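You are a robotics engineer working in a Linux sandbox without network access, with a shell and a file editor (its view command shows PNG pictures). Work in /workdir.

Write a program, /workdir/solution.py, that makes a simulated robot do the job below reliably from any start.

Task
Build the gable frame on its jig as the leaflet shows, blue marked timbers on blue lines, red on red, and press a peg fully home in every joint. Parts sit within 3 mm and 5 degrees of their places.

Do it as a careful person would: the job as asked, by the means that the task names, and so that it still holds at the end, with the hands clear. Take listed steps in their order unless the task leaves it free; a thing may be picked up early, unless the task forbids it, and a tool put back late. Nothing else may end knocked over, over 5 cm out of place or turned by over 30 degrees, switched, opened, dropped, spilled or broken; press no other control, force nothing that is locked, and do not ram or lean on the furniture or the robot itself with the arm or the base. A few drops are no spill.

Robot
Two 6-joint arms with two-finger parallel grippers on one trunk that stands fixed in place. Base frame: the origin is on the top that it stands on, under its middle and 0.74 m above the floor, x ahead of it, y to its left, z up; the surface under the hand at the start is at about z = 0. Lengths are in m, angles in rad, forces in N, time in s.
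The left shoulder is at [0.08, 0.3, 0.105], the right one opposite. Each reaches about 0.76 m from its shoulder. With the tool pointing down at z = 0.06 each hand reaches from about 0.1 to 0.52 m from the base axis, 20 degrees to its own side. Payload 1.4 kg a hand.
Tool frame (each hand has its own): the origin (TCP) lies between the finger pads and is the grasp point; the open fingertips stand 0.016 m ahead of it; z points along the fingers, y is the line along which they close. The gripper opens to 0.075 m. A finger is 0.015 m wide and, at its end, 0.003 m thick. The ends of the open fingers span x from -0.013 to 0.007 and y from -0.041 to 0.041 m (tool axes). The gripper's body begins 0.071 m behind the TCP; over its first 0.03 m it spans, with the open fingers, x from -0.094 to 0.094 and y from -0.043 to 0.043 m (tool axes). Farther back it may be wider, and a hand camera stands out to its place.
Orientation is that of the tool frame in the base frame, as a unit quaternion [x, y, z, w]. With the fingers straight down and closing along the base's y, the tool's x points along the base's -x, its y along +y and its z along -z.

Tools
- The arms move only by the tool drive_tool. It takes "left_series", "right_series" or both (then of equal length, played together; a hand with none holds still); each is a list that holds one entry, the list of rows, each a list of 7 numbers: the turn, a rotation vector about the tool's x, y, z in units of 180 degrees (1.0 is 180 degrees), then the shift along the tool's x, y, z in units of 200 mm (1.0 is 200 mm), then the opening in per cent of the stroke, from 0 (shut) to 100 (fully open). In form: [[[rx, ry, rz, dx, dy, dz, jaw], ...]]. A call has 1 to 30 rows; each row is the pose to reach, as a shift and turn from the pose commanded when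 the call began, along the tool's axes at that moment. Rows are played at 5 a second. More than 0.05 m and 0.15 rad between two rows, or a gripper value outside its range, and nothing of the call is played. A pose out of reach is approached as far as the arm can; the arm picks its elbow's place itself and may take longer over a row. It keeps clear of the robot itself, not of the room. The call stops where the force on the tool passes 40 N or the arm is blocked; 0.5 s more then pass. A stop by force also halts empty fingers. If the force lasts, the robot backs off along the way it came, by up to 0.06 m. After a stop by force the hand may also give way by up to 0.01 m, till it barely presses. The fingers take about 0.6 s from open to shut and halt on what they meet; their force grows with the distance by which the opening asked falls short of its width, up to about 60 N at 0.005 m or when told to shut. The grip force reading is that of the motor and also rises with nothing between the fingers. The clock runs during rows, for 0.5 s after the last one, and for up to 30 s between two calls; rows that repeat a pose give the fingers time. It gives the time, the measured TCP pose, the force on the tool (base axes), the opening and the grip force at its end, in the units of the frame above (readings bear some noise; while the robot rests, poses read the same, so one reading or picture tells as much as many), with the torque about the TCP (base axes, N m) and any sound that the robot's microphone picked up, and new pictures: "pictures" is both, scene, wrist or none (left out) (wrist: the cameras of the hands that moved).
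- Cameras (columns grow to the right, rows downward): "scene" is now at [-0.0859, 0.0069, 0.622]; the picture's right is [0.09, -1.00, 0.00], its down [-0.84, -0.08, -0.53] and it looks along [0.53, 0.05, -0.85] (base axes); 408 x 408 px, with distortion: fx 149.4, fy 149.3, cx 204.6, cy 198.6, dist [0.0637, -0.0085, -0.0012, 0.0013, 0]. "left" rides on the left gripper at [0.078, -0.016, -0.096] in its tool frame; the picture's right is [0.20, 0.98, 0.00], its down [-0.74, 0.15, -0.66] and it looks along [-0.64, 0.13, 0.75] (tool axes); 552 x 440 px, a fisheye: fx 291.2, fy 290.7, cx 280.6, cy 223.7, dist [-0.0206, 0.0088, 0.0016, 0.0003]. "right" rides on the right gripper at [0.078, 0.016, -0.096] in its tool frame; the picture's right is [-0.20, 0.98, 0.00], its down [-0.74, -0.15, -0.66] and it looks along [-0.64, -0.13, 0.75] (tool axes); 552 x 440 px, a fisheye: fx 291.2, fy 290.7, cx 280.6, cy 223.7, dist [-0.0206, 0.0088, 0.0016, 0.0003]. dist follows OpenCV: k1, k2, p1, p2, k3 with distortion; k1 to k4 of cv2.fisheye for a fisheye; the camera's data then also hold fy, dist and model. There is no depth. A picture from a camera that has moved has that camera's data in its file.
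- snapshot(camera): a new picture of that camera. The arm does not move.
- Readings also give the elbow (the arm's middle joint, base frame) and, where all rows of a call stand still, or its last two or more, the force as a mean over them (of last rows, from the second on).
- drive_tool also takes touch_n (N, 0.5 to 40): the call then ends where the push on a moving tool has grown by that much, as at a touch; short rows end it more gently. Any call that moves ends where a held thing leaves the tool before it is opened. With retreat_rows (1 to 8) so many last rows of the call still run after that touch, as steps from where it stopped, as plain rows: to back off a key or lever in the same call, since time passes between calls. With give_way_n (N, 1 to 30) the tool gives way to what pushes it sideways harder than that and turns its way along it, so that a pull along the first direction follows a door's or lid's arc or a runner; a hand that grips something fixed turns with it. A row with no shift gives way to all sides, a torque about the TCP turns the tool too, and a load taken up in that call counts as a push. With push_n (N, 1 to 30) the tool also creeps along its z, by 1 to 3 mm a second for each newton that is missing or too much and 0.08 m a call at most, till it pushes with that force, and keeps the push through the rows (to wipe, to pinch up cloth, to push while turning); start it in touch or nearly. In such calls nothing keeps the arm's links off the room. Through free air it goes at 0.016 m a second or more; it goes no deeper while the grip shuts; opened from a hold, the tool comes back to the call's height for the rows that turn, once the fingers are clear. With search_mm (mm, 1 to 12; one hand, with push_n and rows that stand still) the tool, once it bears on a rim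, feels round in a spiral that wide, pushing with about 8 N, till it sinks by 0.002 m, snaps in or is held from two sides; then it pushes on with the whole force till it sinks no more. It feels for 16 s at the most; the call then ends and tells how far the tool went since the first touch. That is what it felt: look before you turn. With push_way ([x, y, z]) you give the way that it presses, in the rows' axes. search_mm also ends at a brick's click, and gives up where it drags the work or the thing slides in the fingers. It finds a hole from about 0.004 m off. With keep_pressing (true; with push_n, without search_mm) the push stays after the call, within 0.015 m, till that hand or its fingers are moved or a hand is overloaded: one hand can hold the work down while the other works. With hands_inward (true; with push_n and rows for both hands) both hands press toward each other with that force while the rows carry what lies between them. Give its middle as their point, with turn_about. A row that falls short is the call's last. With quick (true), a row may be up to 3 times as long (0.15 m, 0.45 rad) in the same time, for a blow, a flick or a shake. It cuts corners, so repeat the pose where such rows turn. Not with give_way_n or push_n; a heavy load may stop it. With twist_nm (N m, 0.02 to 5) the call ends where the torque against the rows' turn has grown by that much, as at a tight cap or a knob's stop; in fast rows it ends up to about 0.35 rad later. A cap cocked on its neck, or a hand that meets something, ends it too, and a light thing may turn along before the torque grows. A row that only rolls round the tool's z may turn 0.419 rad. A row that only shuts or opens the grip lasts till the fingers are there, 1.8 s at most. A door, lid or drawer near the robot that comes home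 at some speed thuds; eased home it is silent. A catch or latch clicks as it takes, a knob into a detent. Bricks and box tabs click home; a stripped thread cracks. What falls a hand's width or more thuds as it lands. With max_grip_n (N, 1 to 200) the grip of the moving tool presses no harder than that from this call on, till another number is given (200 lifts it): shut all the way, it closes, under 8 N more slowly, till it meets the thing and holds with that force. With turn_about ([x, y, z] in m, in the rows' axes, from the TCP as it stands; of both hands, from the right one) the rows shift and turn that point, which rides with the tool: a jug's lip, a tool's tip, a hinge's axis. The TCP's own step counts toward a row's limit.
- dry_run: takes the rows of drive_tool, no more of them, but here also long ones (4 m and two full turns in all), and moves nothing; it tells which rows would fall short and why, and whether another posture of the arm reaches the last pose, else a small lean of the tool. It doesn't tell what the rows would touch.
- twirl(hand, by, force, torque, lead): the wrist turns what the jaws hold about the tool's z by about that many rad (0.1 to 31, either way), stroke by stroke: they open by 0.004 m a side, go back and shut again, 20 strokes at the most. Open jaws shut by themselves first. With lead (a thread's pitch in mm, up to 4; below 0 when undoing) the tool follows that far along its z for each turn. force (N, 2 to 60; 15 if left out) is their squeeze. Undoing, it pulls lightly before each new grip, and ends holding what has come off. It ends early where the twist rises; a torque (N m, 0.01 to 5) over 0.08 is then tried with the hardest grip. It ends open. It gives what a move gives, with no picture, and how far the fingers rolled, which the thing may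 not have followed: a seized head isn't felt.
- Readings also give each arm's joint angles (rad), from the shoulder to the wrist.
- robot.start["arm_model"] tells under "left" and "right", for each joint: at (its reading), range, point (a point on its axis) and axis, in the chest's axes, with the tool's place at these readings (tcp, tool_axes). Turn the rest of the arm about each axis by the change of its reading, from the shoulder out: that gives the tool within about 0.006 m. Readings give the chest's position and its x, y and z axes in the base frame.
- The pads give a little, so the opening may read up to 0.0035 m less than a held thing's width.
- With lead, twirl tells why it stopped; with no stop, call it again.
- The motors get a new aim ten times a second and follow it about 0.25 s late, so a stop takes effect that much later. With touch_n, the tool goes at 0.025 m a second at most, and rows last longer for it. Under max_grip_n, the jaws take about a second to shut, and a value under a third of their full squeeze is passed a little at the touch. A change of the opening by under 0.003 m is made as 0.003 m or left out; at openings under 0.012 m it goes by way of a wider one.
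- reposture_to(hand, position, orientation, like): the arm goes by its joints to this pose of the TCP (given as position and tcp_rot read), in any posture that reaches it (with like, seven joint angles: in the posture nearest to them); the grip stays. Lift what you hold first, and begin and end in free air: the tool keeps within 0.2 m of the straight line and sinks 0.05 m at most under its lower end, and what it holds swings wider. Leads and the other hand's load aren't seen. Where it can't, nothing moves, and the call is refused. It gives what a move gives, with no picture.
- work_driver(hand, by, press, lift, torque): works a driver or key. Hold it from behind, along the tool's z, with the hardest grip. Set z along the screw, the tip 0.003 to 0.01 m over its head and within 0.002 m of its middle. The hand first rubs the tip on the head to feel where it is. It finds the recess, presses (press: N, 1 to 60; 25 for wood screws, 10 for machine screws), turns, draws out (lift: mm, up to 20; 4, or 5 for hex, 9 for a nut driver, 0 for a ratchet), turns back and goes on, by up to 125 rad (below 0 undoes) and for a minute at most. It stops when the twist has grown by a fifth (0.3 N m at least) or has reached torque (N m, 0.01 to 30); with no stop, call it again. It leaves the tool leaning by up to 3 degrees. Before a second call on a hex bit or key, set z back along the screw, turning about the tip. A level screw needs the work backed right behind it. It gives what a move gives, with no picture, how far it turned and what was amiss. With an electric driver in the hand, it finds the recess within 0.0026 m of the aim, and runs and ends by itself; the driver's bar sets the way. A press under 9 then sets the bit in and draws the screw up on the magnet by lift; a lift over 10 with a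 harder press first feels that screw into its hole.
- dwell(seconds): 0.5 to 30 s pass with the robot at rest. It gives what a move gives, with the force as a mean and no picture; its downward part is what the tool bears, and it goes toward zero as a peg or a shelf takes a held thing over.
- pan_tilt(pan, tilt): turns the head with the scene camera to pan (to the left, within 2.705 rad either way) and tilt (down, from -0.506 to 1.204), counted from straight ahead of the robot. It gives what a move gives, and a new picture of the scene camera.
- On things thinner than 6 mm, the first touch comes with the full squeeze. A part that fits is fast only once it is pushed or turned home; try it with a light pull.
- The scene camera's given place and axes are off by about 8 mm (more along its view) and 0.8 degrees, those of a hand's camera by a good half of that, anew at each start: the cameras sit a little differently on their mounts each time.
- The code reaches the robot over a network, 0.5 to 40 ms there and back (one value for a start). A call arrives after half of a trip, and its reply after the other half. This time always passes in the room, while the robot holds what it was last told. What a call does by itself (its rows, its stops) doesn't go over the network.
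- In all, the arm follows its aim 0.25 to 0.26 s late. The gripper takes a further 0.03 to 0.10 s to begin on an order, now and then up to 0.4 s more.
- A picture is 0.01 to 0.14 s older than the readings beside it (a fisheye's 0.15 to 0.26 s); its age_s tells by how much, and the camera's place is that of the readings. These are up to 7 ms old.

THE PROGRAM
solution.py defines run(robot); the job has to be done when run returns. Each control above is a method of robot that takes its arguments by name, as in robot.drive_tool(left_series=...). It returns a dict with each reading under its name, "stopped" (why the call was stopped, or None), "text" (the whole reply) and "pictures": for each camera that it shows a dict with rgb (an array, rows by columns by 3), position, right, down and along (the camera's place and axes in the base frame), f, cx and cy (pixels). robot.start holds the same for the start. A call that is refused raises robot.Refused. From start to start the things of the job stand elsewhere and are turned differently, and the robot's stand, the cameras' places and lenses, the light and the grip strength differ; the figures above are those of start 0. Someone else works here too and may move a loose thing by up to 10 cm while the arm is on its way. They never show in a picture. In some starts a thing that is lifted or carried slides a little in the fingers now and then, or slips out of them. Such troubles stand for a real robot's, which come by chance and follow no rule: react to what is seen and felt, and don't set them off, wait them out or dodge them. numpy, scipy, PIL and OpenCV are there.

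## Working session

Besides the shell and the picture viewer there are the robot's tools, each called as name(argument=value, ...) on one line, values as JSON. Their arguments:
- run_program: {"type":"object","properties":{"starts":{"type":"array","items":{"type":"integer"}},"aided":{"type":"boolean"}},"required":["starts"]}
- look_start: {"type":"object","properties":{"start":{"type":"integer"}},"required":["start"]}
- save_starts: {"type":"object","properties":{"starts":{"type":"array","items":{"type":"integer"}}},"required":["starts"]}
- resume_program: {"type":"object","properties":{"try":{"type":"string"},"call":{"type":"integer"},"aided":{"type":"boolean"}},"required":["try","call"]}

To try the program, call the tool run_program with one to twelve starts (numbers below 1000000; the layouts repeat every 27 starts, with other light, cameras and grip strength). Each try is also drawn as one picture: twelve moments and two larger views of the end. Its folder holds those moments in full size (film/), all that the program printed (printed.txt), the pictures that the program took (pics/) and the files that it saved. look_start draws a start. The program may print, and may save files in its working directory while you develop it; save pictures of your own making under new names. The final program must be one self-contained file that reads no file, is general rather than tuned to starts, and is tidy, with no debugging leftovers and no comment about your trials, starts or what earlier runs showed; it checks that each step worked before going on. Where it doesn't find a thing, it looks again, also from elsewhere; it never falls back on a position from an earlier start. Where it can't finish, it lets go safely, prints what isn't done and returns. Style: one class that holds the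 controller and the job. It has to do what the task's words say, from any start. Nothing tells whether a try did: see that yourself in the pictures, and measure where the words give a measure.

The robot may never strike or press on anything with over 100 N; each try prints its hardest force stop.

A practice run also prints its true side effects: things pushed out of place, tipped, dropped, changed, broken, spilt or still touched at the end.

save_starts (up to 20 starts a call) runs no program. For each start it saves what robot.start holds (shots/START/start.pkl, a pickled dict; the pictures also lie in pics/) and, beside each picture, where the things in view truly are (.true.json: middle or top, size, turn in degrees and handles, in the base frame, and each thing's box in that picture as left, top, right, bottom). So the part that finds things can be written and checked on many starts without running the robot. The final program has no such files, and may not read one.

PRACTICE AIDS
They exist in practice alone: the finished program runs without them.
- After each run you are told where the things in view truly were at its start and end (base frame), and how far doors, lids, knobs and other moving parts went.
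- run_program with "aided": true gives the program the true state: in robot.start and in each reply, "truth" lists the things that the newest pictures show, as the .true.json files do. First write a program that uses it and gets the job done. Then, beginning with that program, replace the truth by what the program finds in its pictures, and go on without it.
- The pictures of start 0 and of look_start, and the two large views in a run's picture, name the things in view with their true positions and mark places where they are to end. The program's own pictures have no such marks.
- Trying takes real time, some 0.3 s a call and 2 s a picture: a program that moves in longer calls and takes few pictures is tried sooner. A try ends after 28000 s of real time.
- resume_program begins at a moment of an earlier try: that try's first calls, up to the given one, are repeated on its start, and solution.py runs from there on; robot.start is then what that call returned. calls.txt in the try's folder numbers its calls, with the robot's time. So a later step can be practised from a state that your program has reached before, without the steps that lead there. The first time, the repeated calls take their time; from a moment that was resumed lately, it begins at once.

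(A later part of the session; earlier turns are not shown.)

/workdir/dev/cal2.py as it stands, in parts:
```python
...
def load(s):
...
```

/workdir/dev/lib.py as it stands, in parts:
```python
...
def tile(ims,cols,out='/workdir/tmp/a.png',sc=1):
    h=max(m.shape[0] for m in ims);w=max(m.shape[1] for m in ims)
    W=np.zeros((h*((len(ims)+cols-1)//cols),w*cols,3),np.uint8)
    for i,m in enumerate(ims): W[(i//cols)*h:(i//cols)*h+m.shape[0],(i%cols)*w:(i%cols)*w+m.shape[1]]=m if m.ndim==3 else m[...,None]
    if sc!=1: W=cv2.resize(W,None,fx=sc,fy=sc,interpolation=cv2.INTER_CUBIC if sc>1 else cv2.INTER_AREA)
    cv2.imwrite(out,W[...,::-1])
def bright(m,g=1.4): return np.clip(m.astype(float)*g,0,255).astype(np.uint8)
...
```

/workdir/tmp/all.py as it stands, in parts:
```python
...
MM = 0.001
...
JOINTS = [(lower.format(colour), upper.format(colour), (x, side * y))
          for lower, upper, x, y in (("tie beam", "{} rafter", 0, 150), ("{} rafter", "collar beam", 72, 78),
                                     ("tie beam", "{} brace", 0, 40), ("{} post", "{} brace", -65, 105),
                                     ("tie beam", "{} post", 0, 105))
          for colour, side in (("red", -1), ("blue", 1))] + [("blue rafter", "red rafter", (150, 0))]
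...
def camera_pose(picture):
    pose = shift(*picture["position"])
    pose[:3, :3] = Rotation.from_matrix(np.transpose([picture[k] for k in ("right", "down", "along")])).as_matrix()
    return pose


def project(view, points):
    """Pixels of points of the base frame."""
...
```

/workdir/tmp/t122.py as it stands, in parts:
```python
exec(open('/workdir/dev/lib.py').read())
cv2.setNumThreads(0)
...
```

run_program(starts=[53,65,66,67,68,69,70,71,72,73])

```text
start 53: the program ran to its end; ended at 1373 s after 625 calls; force stops 0; side effects: none; picture: runs/052_start53/film.png
truly, at the start (base frame, m): tie beam middle [0.365, 0.335, 0.01], turned 2.0 degrees; collar beam middle [0.156, 0.425, 0.01], turned -178.0 degrees; blue marked post middle [0.526, 0.523, 0.01], turned -150.0 degrees; blue marked brace middle [0.28, -0.46, 0.01], turned -149.0 degrees; blue marked rafter middle [0.375, -0.17, 0.01], turned 0.0 degrees; red marked post middle [0.454, -0.215, 0.01], turned 4.0 degrees; red marked brace middle [0.583, 0.421, 0.01], turned 19.0 degrees; red marked rafter middle [0.346, 0.383, 0.01], turned -1.0 degrees; oak peg middle [0.174, -0.208, 0.007], turned 113.0 degrees; oak peg middle [0.233, -0.255, 0.007], turned 148.0 degrees; oak peg middle [0.457, -0.403, 0.007], turned 166.0 degrees; oak peg middle [0.287, -0.222, 0.007], turned -102.0 degrees; oak peg middle [0.385, -0.414, 0.007], turned -3.0 degrees; oak peg middle [0.588, -0.245, 0.007], turned 4.0 degrees; oak peg middle [0.182, -0.019, 0.007], turned -75.0 degrees; oak peg middle [0.594, -0.302, 0.007], turned -123.0 degrees
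truly, at the end (base frame, m): tie beam middle [0.368, 0.08, 0.022], turned -90.0 degrees; collar beam middle [0.44, 0.08, 0.022], turned -90.0 degrees; blue marked post middle [0.307, 0.185, 0.022], turned 0.0 degrees; blue marked brace middle [0.336, 0.152, 0.022], turned -45.0 degrees; blue marked rafter middle [0.43, 0.167, 0.022], turned -45.0 degrees; red marked post middle [0.306, -0.025, 0.022], turned 0.0 degrees; red marked brace middle [0.336, 0.007, 0.022], turned 45.0 degrees; red marked rafter middle [0.431, -0.008, 0.022], turned 45.0 degrees; oak peg middle [0.303, -0.025, 0.03], turned 42.0 degrees; oak peg middle [0.368, 0.04, 0.03], turned 51.0 degrees; oak peg middle [0.369, 0.12, 0.03], turned 83.0 degrees; oak peg middle [0.44, 0.002, 0.03], turned 56.0 degrees; oak peg middle [0.368, -0.07, 0.03], turned 44.0 degrees; oak peg middle [0.369, 0.185, 0.03], turned 51.0 degrees; oak peg middle [0.368, 0.23, 0.03], turned 90.0 degrees; oak peg middle [0.44, 0.158, 0.03], turned 72.0 degrees
The frame is built and every peg is home.

start 65: the program ran to its end; ended at 1378 s after 623 calls; force stops 0; side effects: none; picture: runs/052_start65/film.png
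truly, at the start (base frame, m): tie beam middle [0.388, 0.264, 0.01], turned -1.0 degrees; collar beam middle [0.38, 0.504, 0.01], turned 150.0 degrees; blue marked post middle [0.192, 0.336, 0.01], turned 15.0 degrees; blue marked brace middle [0.293, -0.278, 0.01], turned 3.0 degrees; blue marked rafter middle [0.374, -0.232, 0.01], turned 2.0 degrees; red marked post middle [0.483, -0.281, 0.01], turned -5.0 degrees; red marked brace middle [0.556, 0.383, 0.01], turned -10.0 degrees; red marked rafter middle [0.458, 0.324, 0.01], turned -1.0 degrees; oak peg middle [0.168, -0.107, 0.007], turned 104.0 degrees; oak peg middle [0.17, -0.253, 0.007], turned 111.0 degrees; oak peg middle [0.207, -0.425, 0.007], turned -65.0 degrees; oak peg middle [0.269, -0.443, 0.007], turned 22.0 degrees; oak peg middle [0.622, -0.254, 0.007], turned 149.0 degrees; oak peg middle [0.165, -0.345, 0.007], turned 100.0 degrees; oak peg middle [0.551, -0.186, 0.007], turned -18.0 degrees; oak peg middle [0.321, -0.342, 0.025], turned -165.0 degrees
truly, at the end (base frame, m): tie beam middle [0.368, 0.031, 0.022], turned -90.0 degrees; collar beam middle [0.44, 0.031, 0.022], turned -90.0 degrees; blue marked post middle [0.307, 0.136, 0.022], turned 0.0 degrees; blue marked brace middle [0.336, 0.103, 0.022], turned -45.0 degrees; blue marked rafter middle [0.431, 0.118, 0.022], turned -45.0 degrees; red marked post middle [0.306, -0.075, 0.022], turned 0.0 degrees; red marked brace middle [0.336, -0.042, 0.022], turned 45.0 degrees; red marked rafter middle [0.431, -0.057, 0.022], turned 45.0 degrees; oak peg middle [0.368, -0.009, 0.03], turned 74.0 degrees; oak peg middle [0.369, 0.136, 0.03], turned 75.0 degrees; oak peg middle [0.368, 0.181, 0.03], turned 70.0 degrees; oak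 peg middle [0.518, 0.031, 0.03], turned 39.0 degrees; oak peg middle [0.368, -0.119, 0.03], turned 60.0 degrees; oak peg middle [0.369, -0.074, 0.03], turned 23.0 degrees; oak peg middle [0.368, 0.071, 0.03], turned 79.0 degrees; oak peg middle [0.304, 0.136, 0.03], turned 85.0 degrees
The frame is built and every peg is home.

start 66: the program ran to its end; ended at 1265 s after 578 calls; force stops 0; side effects: none; picture: runs/052_start66/film.png
truly, at the start (base frame, m): tie beam middle [0.421, 0.33, 0.01], turned -3.0 degrees; collar beam middle [0.162, 0.501, 0.01], turned 8.0 degrees; blue marked post middle [0.358, 0.493, 0.01], turned 10.0 degrees; blue marked brace middle [0.264, -0.237, 0.01], turned 9.0 degrees; blue marked rafter middle [0.375, -0.17, 0.01], turned 0.0 degrees; red marked post middle [0.583, -0.234, 0.01], turned 118.0 degrees; red marked brace middle [0.549, 0.462, 0.01], turned -8.0 degrees; red marked rafter middle [0.407, 0.385, 0.01], turned 3.0 degrees; oak peg middle [0.435, -0.224, 0.007], turned 116.0 degrees; oak peg middle [0.205, -0.333, 0.007], turned -80.0 degrees; oak peg middle [0.448, -0.395, 0.007], turned -22.0 degrees; oak peg middle [0.102, -0.092, 0.007], turned 15.0 degrees; oak peg middle [0.215, -0.425, 0.007], turned -94.0 degrees; oak peg middle [0.304, -0.4, 0.007], turned -148.0 degrees; oak peg middle [0.151, -0.252, 0.007], turned 63.0 degrees; oak peg middle [0.452, -0.442, 0.007], turned -40.0 degrees
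truly, at the end (base frame, m): tie beam middle [0.368, 0.081, 0.022], turned -90.0 degrees; collar beam middle [0.44, 0.081, 0.022], turned -90.0 degrees; blue marked post middle [0.306, 0.185, 0.022], turned 0.0 degrees; blue marked brace middle [0.336, 0.153, 0.022], turned -45.0 degrees; blue marked rafter middle [0.431, 0.169, 0.022], turned -45.0 degrees; red marked post middle [0.307, -0.024, 0.022], turned 0.0 degrees; red marked brace middle [0.336, 0.008, 0.022], turned 45.0 degrees; red marked rafter middle [0.431, -0.007, 0.022], turned 45.0 degrees; oak peg middle [0.44, 0.159, 0.03], turned 72.0 degrees; oak peg middle [0.368, 0.041, 0.03], turned 58.0 degrees; oak peg middle [0.369, -0.024, 0.03], turned 57.0 degrees; oak peg middle [0.368, -0.069, 0.03], turned 45.0 degrees; oak peg middle [0.303, 0.185, 0.03], turned 64.0 degrees; oak peg middle [0.518, 0.081, 0.03], turned 43.0 degrees; oak peg middle [0.368, 0.121, 0.03], turned 67.0 degrees; oak peg middle [0.368, 0.186, 0.03], turned 52.0 degrees
The frame is built and every peg is home.

start 67: the program ran to its end; ended at 1435 s after 646 calls; force stops 0; side effects: none; picture: runs/052_start67/film.png
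truly, at the start (base frame, m): tie beam middle [0.467, 0.337, 0.01], turned 2.0 degrees; collar beam middle [0.415, 0.569, 0.01], turned 179.0 degrees; blue marked post middle [0.271, 0.48, 0.01], turned -159.0 degrees; blue marked brace middle [0.285, -0.225, 0.01], turned 0.0 degrees; blue marked rafter middle [0.342, -0.183, 0.01], turned -1.0 degrees; red marked post middle [0.674, -0.213, 0.01], turned -163.0 degrees; red marked brace middle [0.595, 0.484, 0.01], turned 130.0 degrees; red marked rafter middle [0.346, 0.387, 0.01], turned -1.0 degrees; oak peg middle [0.562, -0.197, 0.007], turned -124.0 degrees; oak peg middle [0.484, -0.133, 0.012], turned -85.0 degrees; oak peg middle [0.553, -0.276, 0.007], turned -163.0 degrees; oak peg middle [0.23, -0.286, 0.007], turned -49.0 degrees; oak peg middle [0.548, -0.347, 0.007], turned -40.0 degrees; oak peg middle [0.335, -0.401, 0.007], turned 19.0 degrees; oak peg middle [0.361, -0.131, 0.006], turned -84.0 degrees; oak peg middle [0.463, -0.422, 0.007], turned 24.0 degrees
truly, at the end (base frame, m): tie beam middle [0.368, 0.081, 0.022], turned -90.0 degrees; collar beam middle [0.44, 0.081, 0.022], turned -90.0 degrees; blue marked post middle [0.306, 0.186, 0.022], turned 0.0 degrees; blue marked brace middle [0.336, 0.153, 0.022], turned -45.0 degrees; blue marked rafter middle [0.431, 0.169, 0.022], turned -45.0 degrees; red marked post middle [0.306, -0.024, 0.022], turned 0.0 degrees; red marked brace middle [0.336, 0.008, 0.022], turned 45.0 degrees; red marked rafter middle [0.431, -0.007, 0.022], turned 45.0 degrees; oak peg middle [0.368, 0.121, 0.03], turned 55.0 degrees; oak peg middle [0.368, 0.186, 0.03], turned 88.0 degrees; oak peg middle [0.303, -0.024, 0.03], turned 29.0 degrees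; oak peg middle [0.368, 0.041, 0.03], turned 48.0 degrees; oak peg middle [0.44, 0.003, 0.03], turned 50.0 degrees; oak peg middle [0.303, 0.186, 0.03], turned 83.0 degrees; oak peg middle [0.368, 0.231, 0.03], turned 79.0 degrees; oak peg middle [0.44, 0.159, 0.03], turned 68.0 degrees
The frame is built and every peg is home.

start 68: the program ran to its end; ended at 1491 s after 660 calls; force stops 0; side effects: none; picture: runs/052_start68/film.png
truly, at the start (base frame, m): tie beam middle [0.41, 0.323, 0.01], turned 0.0 degrees; collar beam middle [0.176, 0.472, 0.01], turned 179.0 degrees; blue marked post middle [0.295, 0.593, 0.01], turned -50.0 degrees; blue marked brace middle [0.285, -0.225, 0.01], turned 0.0 degrees; blue marked rafter middle [0.334, -0.181, 0.01], turned 2.0 degrees; red marked post middle [0.583, -0.192, 0.01], turned 12.0 degrees; red marked brace middle [0.554, 0.482, 0.01], turned -109.0 degrees; red marked rafter middle [0.31, 0.396, 0.01], turned 12.0 degrees; oak peg middle [0.211, -0.368, 0.007], turned 54.0 degrees; oak peg middle [0.564, -0.275, 0.007], turned 128.0 degrees; oak peg middle [0.586, -0.331, 0.007], turned 14.0 degrees; oak peg middle [0.367, -0.364, 0.006], turned -101.0 degrees; oak peg middle [0.567, -0.066, 0.006], turned -17.0 degrees; oak peg middle [0.466, -0.328, 0.025], turned 54.0 degrees; oak peg middle [0.272, -0.394, 0.007], turned -101.0 degrees; oak peg middle [0.515, -0.305, 0.007], turned 80.0 degrees
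truly, at the end (base frame, m): tie beam middle [0.369, 0.081, 0.022], turned -90.0 degrees; collar beam middle [0.441, 0.081, 0.022], turned -90.0 degrees; blue marked post middle [0.306, 0.185, 0.022], turned 0.0 degrees; blue marked brace middle [0.336, 0.153, 0.022], turned -45.0 degrees; blue marked rafter middle [0.431, 0.169, 0.022], turned -45.0 degrees; red marked post middle [0.308, -0.025, 0.022], turned 0.0 degrees; red marked brace middle [0.337, 0.008, 0.022], turned 45.0 degrees; red marked rafter middle [0.432, -0.006, 0.022], turned 45.0 degrees; oak peg middle [0.37, -0.069, 0.03], turned 39.0 degrees; oak peg middle [0.44, 0.159, 0.03], turned 73.0 degrees; oak peg middle [0.369, 0.121, 0.03], turned 84.0 degrees; oak peg middle [0.369, 0.041, 0.03], turned -15.0 degrees; oak peg middle [0.368, 0.186, 0.03], turned 136.0 degrees; oak peg middle [0.304, -0.025, 0.03], turned 105.0 degrees; oak peg middle [0.519, 0.082, 0.03], turned 65.0 degrees; oak peg middle [0.442, 0.003, 0.03], turned 51.0 degrees
The frame is built and every peg is home.

start 69: the program ran to its end; ended at 1504 s after 690 calls; force stops 0; side effects: none; picture: runs/052_start69/film.png
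truly, at the start (base frame, m): tie beam middle [0.52, 0.336, 0.01], turned -2.0 degrees; collar beam middle [0.275, 0.546, 0.01], turned -154.0 degrees; blue marked post middle [0.342, 0.445, 0.01], turned 2.0 degrees; blue marked brace middle [0.29, -0.239, 0.01], turned -1.0 degrees; blue marked rafter middle [0.388, -0.18, 0.01], turned 1.0 degrees; red marked post middle [0.465, -0.225, 0.01], turned 0.0 degrees; red marked brace middle [0.626, 0.484, 0.01], turned 158.0 degrees; red marked rafter middle [0.344, 0.394, 0.01], turned -2.0 degrees; oak peg middle [0.432, -0.405, 0.007], turned -17.0 degrees; oak peg middle [0.408, -0.36, 0.007], turned -14.0 degrees; oak peg middle [0.646, -0.235, 0.007], turned 12.0 degrees; oak peg middle [0.331, -0.153, 0.006], turned 132.0 degrees; oak peg middle [0.353, -0.378, 0.007], turned 6.0 degrees; oak peg middle [0.486, -0.376, 0.007], turned -25.0 degrees; oak peg middle [0.397, -0.268, 0.007], turned -6.0 degrees; oak peg middle [0.386, -0.45, 0.007], turned -161.0 degrees
truly, at the end (base frame, m): tie beam middle [0.368, 0.08, 0.022], turned -90.0 degrees; collar beam middle [0.44, 0.081, 0.022], turned -90.0 degrees; blue marked post middle [0.306, 0.185, 0.022], turned 0.0 degrees; blue marked brace middle [0.336, 0.153, 0.022], turned -45.0 degrees; blue marked rafter middle [0.431, 0.168, 0.022], turned -45.0 degrees; red marked post middle [0.306, -0.025, 0.022], turned 0.0 degrees; red marked brace middle [0.336, 0.008, 0.022], turned 45.0 degrees; red marked rafter middle [0.431, -0.007, 0.022], turned 45.0 degrees; oak peg middle [0.368, 0.231, 0.03], turned 70.0 degrees; oak peg middle [0.303, 0.185, 0.03], turned 78.0 degrees; oak peg middle [0.303, -0.025, 0.03], turned 17.0 degrees; oak peg middle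 [0.368, -0.025, 0.03], turned 23.0 degrees; oak peg middle [0.368, 0.04, 0.03], turned 160.0 degrees; oak peg middle [0.369, -0.07, 0.03], turned 40.0 degrees; oak peg middle [0.44, 0.003, 0.03], turned 57.0 degrees; oak peg middle [0.518, 0.081, 0.03], turned 43.0 degrees
The frame is built and every peg is home.

start 70: the program ran to its end; ended at 1517 s after 705 calls; force stops 0; side effects: none; picture: runs/052_start70/film.png
truly, at the start (base frame, m): tie beam middle [0.414, 0.334, 0.01], turned -1.0 degrees; collar beam middle [0.343, 0.482, 0.01], turned 1.0 degrees; blue marked post middle [0.295, 0.434, 0.01], turned 1.0 degrees; blue marked brace middle [0.334, -0.227, 0.01], turned -2.0 degrees; blue marked rafter middle [0.363, -0.177, 0.01], turned -1.0 degrees; red marked post middle [0.504, -0.219, 0.01], turned 2.0 degrees; red marked brace middle [0.407, 0.545, 0.01], turned 16.0 degrees; red marked rafter middle [0.397, 0.394, 0.01], turned 0.0 degrees; oak peg middle [0.104, -0.13, 0.007], turned 81.0 degrees; oak peg middle [0.233, -0.339, 0.007], turned 149.0 degrees; oak peg middle [0.472, -0.135, 0.006], turned -72.0 degrees; oak peg middle [0.648, -0.276, 0.007], turned 152.0 degrees; oak peg middle [0.284, -0.402, 0.007], turned -174.0 degrees; oak peg middle [0.559, -0.019, 0.014], turned 13.0 degrees; oak peg middle [0.338, -0.44, 0.007], turned 123.0 degrees; oak peg middle [0.558, -0.273, 0.007], turned -161.0 degrees
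truly, at the end (base frame, m): tie beam middle [0.369, 0.08, 0.022], turned -90.0 degrees; collar beam middle [0.441, 0.081, 0.022], turned -90.0 degrees; blue marked post middle [0.307, 0.185, 0.022], turned 1.0 degrees; blue marked brace middle [0.336, 0.153, 0.022], turned -45.0 degrees; blue marked rafter middle [0.431, 0.168, 0.022], turned -45.0 degrees; red marked post middle [0.307, -0.025, 0.022], turned 0.0 degrees; red marked brace middle [0.337, 0.008, 0.022], turned 45.0 degrees; red marked rafter middle [0.431, -0.007, 0.022], turned 45.0 degrees; oak peg middle [0.304, -0.025, 0.03], turned 61.0 degrees; oak peg middle [0.369, -0.025, 0.03], turned 67.0 degrees; oak peg middle [0.369, 0.186, 0.03], turned 51.0 degrees; oak peg middle [0.369, 0.12, 0.03], turned 41.0 degrees; oak peg middle [0.304, 0.185, 0.03], turned 46.0 degrees; oak peg middle [0.441, 0.003, 0.03], turned 55.0 degrees; oak peg middle [0.519, 0.081, 0.03], turned 0.0 degrees; oak peg middle [0.369, 0.04, 0.03], turned 50.0 degrees
The frame is built and every peg is home.

start 71: the program ran to its end; ended at 1511 s after 678 calls; force stops 1, the hardest at 40 N; side effects: none; picture: runs/052_start71/film.png
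truly, at the start (base frame, m): tie beam middle [0.382, 0.341, 0.01], turned 0.0 degrees; collar beam middle [0.27, 0.557, 0.01], turned -137.0 degrees; blue marked post middle [0.325, 0.441, 0.01], turned -6.0 degrees; blue marked brace middle [0.241, -0.221, 0.01], turned -5.0 degrees; blue marked rafter middle [0.375, -0.17, 0.01], turned 0.0 degrees; red marked post middle [0.438, -0.404, 0.01], turned -5.0 degrees; red marked brace middle [0.46, 0.517, 0.01], turned 23.0 degrees; red marked rafter middle [0.437, 0.386, 0.01], turned 1.0 degrees; oak peg middle [0.641, -0.267, 0.007], turned -61.0 degrees; oak peg middle [0.212, -0.404, 0.007], turned -151.0 degrees; oak peg middle [0.481, -0.236, 0.007], turned 149.0 degrees; oak peg middle [0.175, -0.15, 0.007], turned -33.0 degrees; oak peg middle [0.416, -0.247, 0.007], turned -11.0 degrees; oak peg middle [0.576, -0.315, 0.007], turned 117.0 degrees; oak peg middle [0.322, -0.417, 0.007], turned -168.0 degrees; oak peg middle [0.39, -0.217, 0.007], turned 69.0 degrees
truly, at the end (base frame, m): tie beam middle [0.368, 0.081, 0.022], turned -90.0 degrees; collar beam middle [0.44, 0.081, 0.022], turned -90.0 degrees; blue marked post middle [0.306, 0.186, 0.022], turned 0.0 degrees; blue marked brace middle [0.336, 0.153, 0.022], turned -45.0 degrees; blue marked rafter middle [0.431, 0.168, 0.022], turned -45.0 degrees; red marked post middle [0.306, -0.024, 0.022], turned 0.0 degrees; red marked brace middle [0.336, 0.008, 0.022], turned 45.0 degrees; red marked rafter middle [0.431, -0.007, 0.022], turned 45.0 degrees; oak peg middle [0.368, -0.024, 0.03], turned 66.0 degrees; oak peg middle [0.368, 0.186, 0.03], turned 65.0 degrees; oak peg middle [0.368, 0.041, 0.03], turned 56.0 degrees; oak peg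 middle [0.368, -0.069, 0.03], turned 48.0 degrees; oak peg middle [0.44, 0.159, 0.03], turned 74.0 degrees; oak peg middle [0.368, 0.121, 0.03], turned 63.0 degrees; oak peg middle [0.303, 0.186, 0.03], turned 68.0 degrees; oak peg middle [0.44, 0.003, 0.03], turned 56.0 degrees
The frame is built and every peg is home.

start 72: the program ran to its end; ended at 1583 s after 718 calls; force stops 0; side effects: none; picture: runs/052_start72/film.png
truly, at the start (base frame, m): tie beam middle [0.446, 0.333, 0.01], turned -3.0 degrees; collar beam middle [0.631, 0.509, 0.01], turned 1.0 degrees; blue marked post middle [0.319, 0.513, 0.01], turned 154.0 degrees; blue marked brace middle [0.298, -0.237, 0.01], turned -3.0 degrees; blue marked rafter middle [0.327, -0.175, 0.01], turned -4.0 degrees; red marked post middle [0.459, -0.226, 0.01], turned 4.0 degrees; red marked brace middle [0.506, 0.444, 0.01], turned 5.0 degrees; red marked rafter middle [0.406, 0.388, 0.01], turned 2.0 degrees; oak peg middle [0.125, 0.06, 0.007], turned 151.0 degrees; oak peg middle [0.177, -0.367, 0.007], turned -21.0 degrees; oak peg middle [0.395, -0.433, 0.007], turned 94.0 degrees; oak peg middle [0.136, -0.195, 0.007], turned 90.0 degrees; oak peg middle [0.439, -0.381, 0.007], turned -62.0 degrees; oak peg middle [0.343, -0.393, 0.007], turned 42.0 degrees; oak peg middle [0.322, -0.292, 0.025], turned -179.0 degrees; oak peg middle [0.643, -0.295, 0.007], turned 121.0 degrees
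truly, at the end (base frame, m): tie beam middle [0.369, 0.081, 0.022], turned -90.0 degrees; collar beam middle [0.441, 0.081, 0.022], turned -90.0 degrees; blue marked post middle [0.306, 0.185, 0.022], turned 0.0 degrees; blue marked brace middle [0.336, 0.153, 0.022], turned -45.0 degrees; blue marked rafter middle [0.431, 0.168, 0.022], turned -45.0 degrees; red marked post middle [0.308, -0.025, 0.022], turned 0.0 degrees; red marked brace middle [0.337, 0.008, 0.022], turned 45.0 degrees; red marked rafter middle [0.431, -0.007, 0.022], turned 45.0 degrees; oak peg middle [0.441, 0.003, 0.03], turned 72.0 degrees; oak peg middle [0.305, -0.025, 0.03], turned 18.0 degrees; oak peg middle [0.37, -0.025, 0.03], turned 45.0 degrees; oak peg middle [0.369, 0.04, 0.03], turned 71.0 degrees; oak peg middle [0.369, 0.12, 0.03], turned 61.0 degrees; oak peg middle [0.303, 0.185, 0.03], turned 60.0 degrees; oak peg middle [0.518, 0.081, 0.03], turned -138.0 degrees; oak peg middle [0.368, 0.231, 0.03], turned 70.0 degrees
The frame is built and every peg is home.

start 73: the program ran to its end; ended at 1475 s after 669 calls; force stops 0; side effects: none; picture: runs/052_start73/film.png
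truly, at the start (base frame, m): tie beam middle [0.417, 0.334, 0.01], turned 2.0 degrees; collar beam middle [0.49, 0.58, 0.01], turned -137.0 degrees; blue marked post middle [0.31, 0.449, 0.01], turned 4.0 degrees; blue marked brace middle [0.285, -0.225, 0.01], turned 0.0 degrees; blue marked rafter middle [0.386, -0.177, 0.01], turned 0.0 degrees; red marked post middle [0.648, -0.249, 0.01], turned 14.0 degrees; red marked brace middle [0.586, 0.403, 0.01], turned -170.0 degrees; red marked rafter middle [0.359, 0.383, 0.01], turned -2.0 degrees; oak peg middle [0.41, -0.225, 0.007], turned -26.0 degrees; oak peg middle [0.417, -0.357, 0.007], turned -20.0 degrees; oak peg middle [0.163, -0.133, 0.007], turned -155.0 degrees; oak peg middle [0.302, -0.404, 0.007], turned 78.0 degrees; oak peg middle [0.237, -0.294, 0.006], turned 143.0 degrees; oak peg middle [0.473, -0.402, 0.007], turned 47.0 degrees; oak peg middle [0.315, -0.264, 0.007], turned -11.0 degrees; oak peg middle [0.352, -0.409, 0.007], turned 21.0 degrees
truly, at the end (base frame, m): tie beam middle [0.369, 0.081, 0.022], turned -90.0 degrees; collar beam middle [0.441, 0.081, 0.022], turned -90.0 degrees; blue marked post middle [0.306, 0.185, 0.022], turned 0.0 degrees; blue marked brace middle [0.336, 0.153, 0.022], turned -45.0 degrees; blue marked rafter middle [0.431, 0.169, 0.022], turned -45.0 degrees; red marked post middle [0.307, -0.025, 0.022], turned 0.0 degrees; red marked brace middle [0.336, 0.008, 0.022], turned 45.0 degrees; red marked rafter middle [0.432, -0.006, 0.022], turned 45.0 degrees; oak peg middle [0.37, -0.069, 0.03], turned 43.0 degrees; oak peg middle [0.519, 0.082, 0.03], turned 92.0 degrees; oak peg middle [0.441, 0.003, 0.03], turned 56.0 degrees; oak peg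 middle [0.369, -0.024, 0.03], turned 50.0 degrees; oak peg middle [0.369, 0.121, 0.03], turned -97.0 degrees; oak peg middle [0.368, 0.231, 0.03], turned 77.0 degrees; oak peg middle [0.441, 0.159, 0.03], turned 62.0 degrees; oak peg middle [0.368, 0.186, 0.03], turned 36.0 degrees
The frame is built and every peg is home.
```

```bash
cd /workdir; cat > tmp/t123.py <<'E'
exec(open('/workdir/dev/lib.py').read())
ims=[]
for run in sorted(glob.glob(f'/workdir/runs/{sys.argv[1]}_*')):
    fs=sorted((int(os.path.basename(f).split('_')[0]),f) for f in glob.glob(run+'/pics/*_left.json'))
    s=int(run.split('start')[1]); y=0.031 if s%27 in(5,11,20,21) else 0.081; x={2:0.268,3:0.318,21:0.318}.get(s%27,0.368)
    H=np.array([(x+j[2][0]*MM,y+j[2][1]*MM,0.045) for j in JOINTS]); best=None
    for n,f in fs[-5:]:
        p=json.load(open(f)); v=SimpleNamespace(picture=p,pose=camera_pose(p)); u=project(v,H)
        ok=((u[:,0]>15)&(u[:,0]<537)&(u[:,1]>15)&((u[:,1]<200)|(abs(u[:,0]-290)>150)&(u[:,1]<400))).sum()+0.01*n
        if best is None or ok>best[0]: best=(ok,n,f)
    im=bright(cv2.imread(best[2][:-5]+'.png')[...,::-1],1.3)[:340].copy(); cv2.putText(im,f'{s} #{best[1]} of {fs[-1][0]}',(2,18),0,0.6,(255,255,0),2); ims.append(im)
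tile(ims,3)
E
python3 tmp/t123.py 052; grep -n -v drive_tool runs/052_start71/calls.txt | tr '\n' ';'; for r in runs/052_*; do echo; echo -n "$r: "; grep -v drive_tool $r/calls.txt | awk '{printf "%s ",$1}'; done
```

```text
1:1 2.6 s reposture_to;3:3 5.0 s reposture_to;503:503 1087.9 s reposture_to;507:507 1093.3 s reposture_to;
runs/052_start53: 1 3 
runs/052_start65: 1 3 
runs/052_start66: 1 3 
runs/052_start67: 1 3 
runs/052_start68: 1 3 538 540 
runs/052_start69: 1 3 536 
runs/052_start70: 1 3 223 225 
runs/052_start71: 1 3 503 507 
runs/052_start72: 1 3 694 696 
runs/052_start73: 1 3 353 359 
```

View /workdir/tmp/a.png

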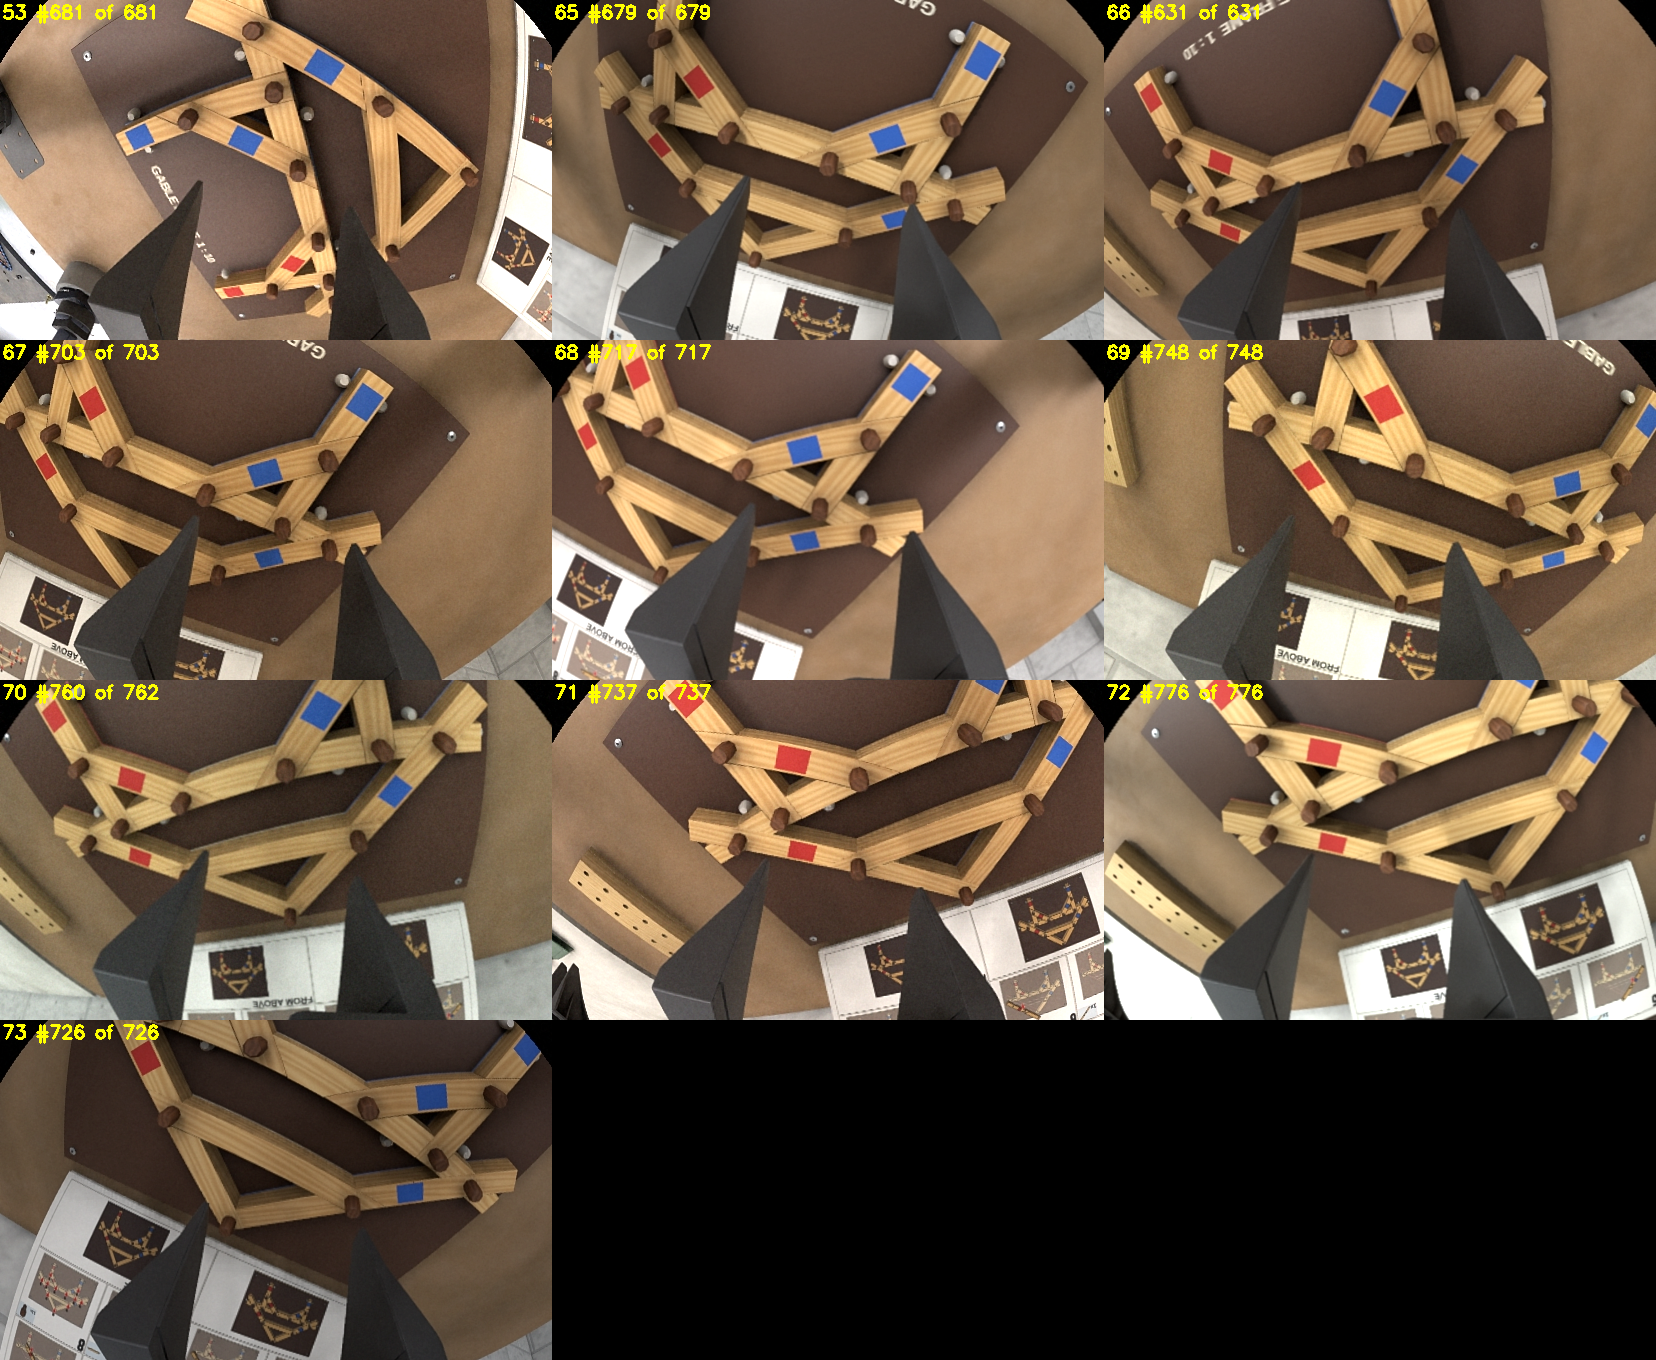

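```bash
cd /workdir; wc -l runs/052_start71/calls.txt; ls runs/052_start71/pics/*.png | wc -l; ls runs/052_start71/pics | grep png | sed 's/.png//' | sort -n | awk '{printf "%s ",$1}' | cut -c1-500; echo; sed -n 1,30p runs/052_start71/calls.txt | tr '\n' ';'; echo; for a in 68:538 69:536 70:223 71:503 72:694 73:353; do s=${a%:*}; n=${a#*:}; echo -n "$s: "; sed -n "$((n-8)),$((n+1))p" runs/052_start$s/calls.txt | awk '{printf "%s@%s ",$1,$2}'; echo; done
```

```text
678 runs/052_start71/calls.txt
314
000_left 000_right 000_scene 006_left 009_left 011_left 014_left 017_left 019_left 022_left 024_left 028_right 031_right 033_right 036_right 039_right 041_right 044_right 046_right 049_right 051_right 054_right 056_right 059_right 062_right 065_right 067_right 071_right 073_right 076_right 078_right 082_left 085_left 087_left 090_left 092_left 095_left 097_left 100_left 102_left 105_left 107_left 109_left 113_left 114_left 120_left 121_left 122_left 123_left 124_left 125_left 129_left 131_left 1

1 2.6 s reposture_to;2 4.3 s drive_tool;3 5.0 s reposture_to;4 7.0 s drive_tool;5 7.9 s drive_tool;6 11.1 s drive_tool;7 12.0 s drive_tool;8 15.7 s drive_tool;9 16.6 s drive_tool;10 19.6 s drive_tool;11 20.5 s drive_tool;12 23.6 s drive_tool;13 24.5 s drive_tool;14 27.5 s drive_tool;15 28.4 s drive_tool;16 31.1 s drive_tool;17 32.1 s drive_tool;18 34.8 s drive_tool;19 35.7 s drive_tool;20 37.8 s drive_tool;21 41.0 s drive_tool;22 41.9 s drive_tool;23 45.1 s drive_tool;24 46.0 s drive_tool;25 49.5 s drive_tool;26 50.4 s drive_tool;27 54.1 s drive_tool;28 55.0 s drive_tool;29 58.5 s drive_tool;30 59.4 s drive_tool;
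68: 530@1168.9 531@1169.8 532@1172.6 533@1174.6 534@1175.7 535@1177.3 536@1179.5 537@1182.0 538@1182.8 539@1184.1 
69: 528@1146.9 529@1148.1 530@1149.7 531@1152.0 532@1158.3 533@1161.1 534@1162.0 535@1163.9 536@1164.8 537@1167.2 
70: 215@457.8 216@463.2 217@465.5 218@466.4 219@468.5 220@470.1 221@471.6 222@474.0 223@474.7 224@476.0 
71: 495@1069.9 496@1073.8 497@1079.3 498@1080.2 499@1083.1 500@1085.0 501@1086.4 502@1087.2 503@1087.9 504@1089.0 
72: 686@1522.5 687@1524.7 688@1528.2 689@1529.1 690@1531.1 691@1532.3 692@1534.2 693@1536.4 694@1537.1 695@1538.4 
73: 345@760.5 346@761.8 347@763.7 348@765.0 349@771.7 350@773.4 351@779.7 352@781.5 353@782.2 354@783.5 
```

```bash
cd /workdir; cat > tmp/t124.py <<'E'
exec(open('/workdir/dev/lib.py').read())
ims=[]
for a in sys.argv[2:]:
    s,n0=map(int,a.split(':'))
    fs=sorted((int(os.path.basename(f).split('_')[0]),f) for f in glob.glob(f'/workdir/runs/{sys.argv[1]}_start{s}/pics/*.png'))
    k=min(range(len(fs)),key=lambda i:abs(fs[i][0]-n0))
    for n,f in fs[k-4:k+4]:
        c=cv2.resize(bright(cv2.imread(f)[...,::-1],1.25)[30:330,110:450],None,fx=.6,fy=.6,interpolation=cv2.INTER_AREA); cv2.putText(c,f'{s} '+os.path.basename(f)[:-4],(2,14),0,0.5,(255,255,0),1); ims.append(c)
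tile(ims,8)
E
python3 tmp/t124.py 052 68:583 69:580 70:237 71:546 72:750 73:380
```

```text
(no output)
```

View /workdir/tmp/a.png

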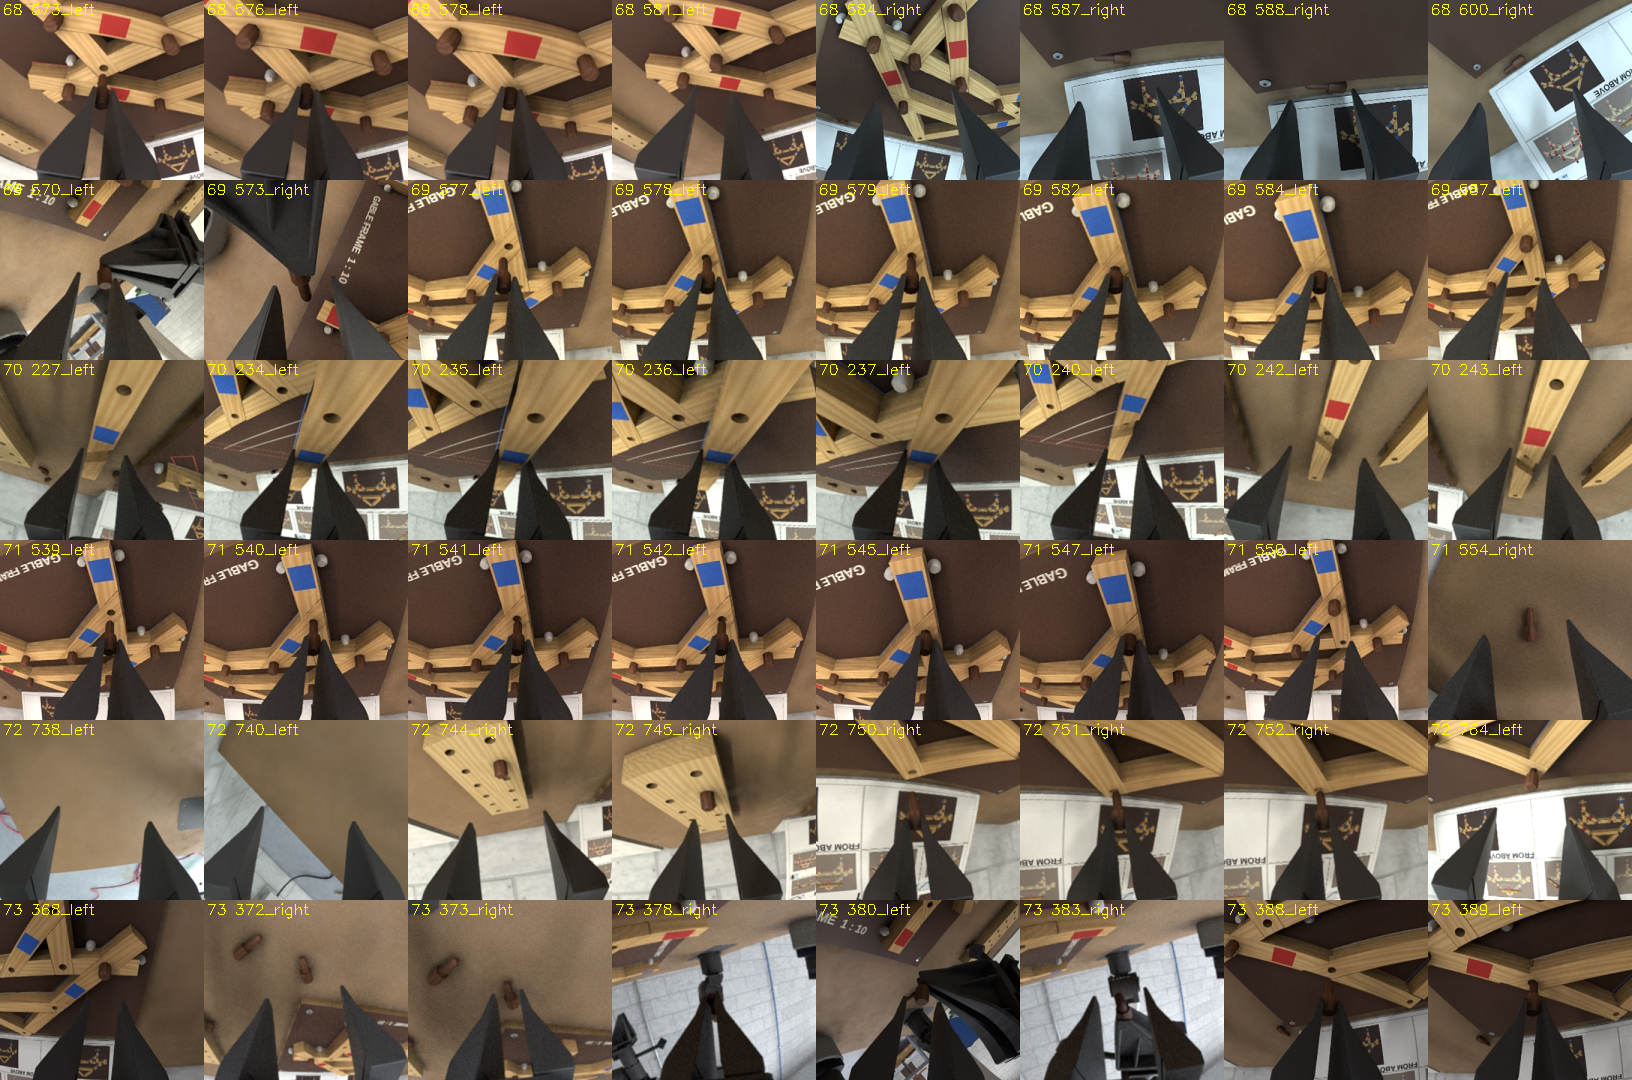

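```bash
cd /workdir; python3 tmp/t124.py 052 68:602 70:258 72:756
```

```text
(no output)
```

View /workdir/tmp/a.png

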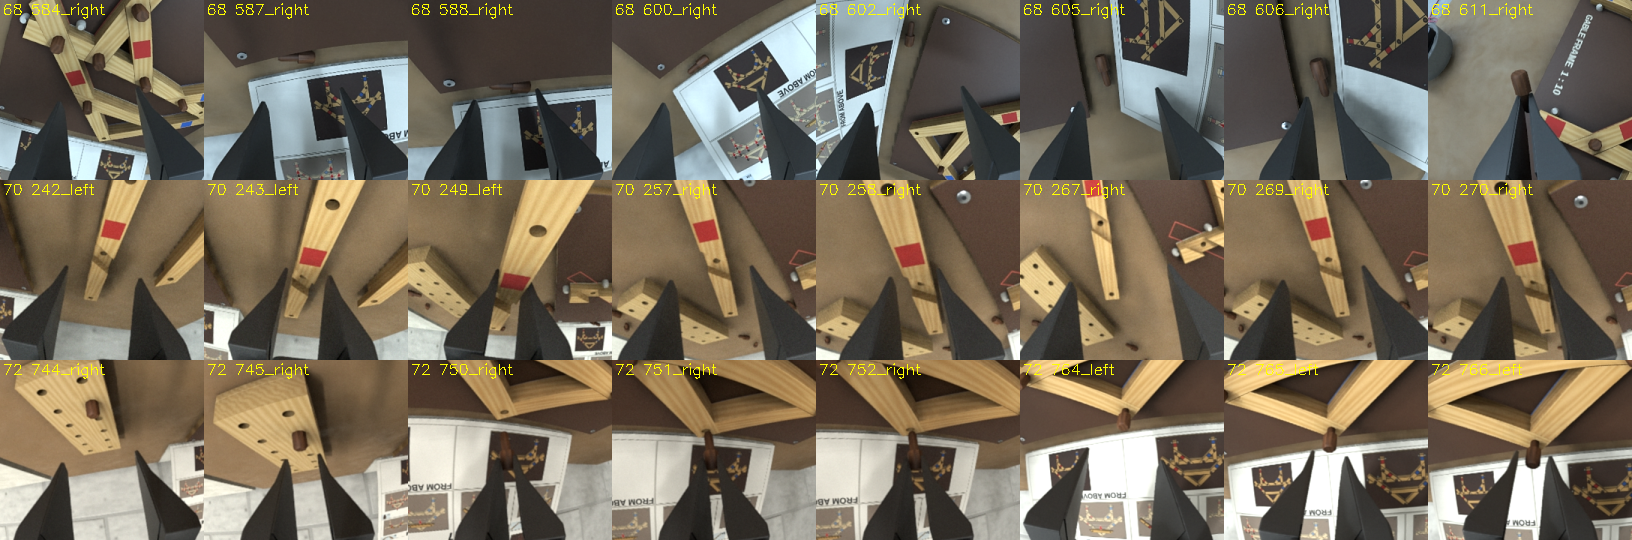

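```bash
cd /workdir; cmp solution.py tmp/clean_v2.py && echo same
```

```text
same
```

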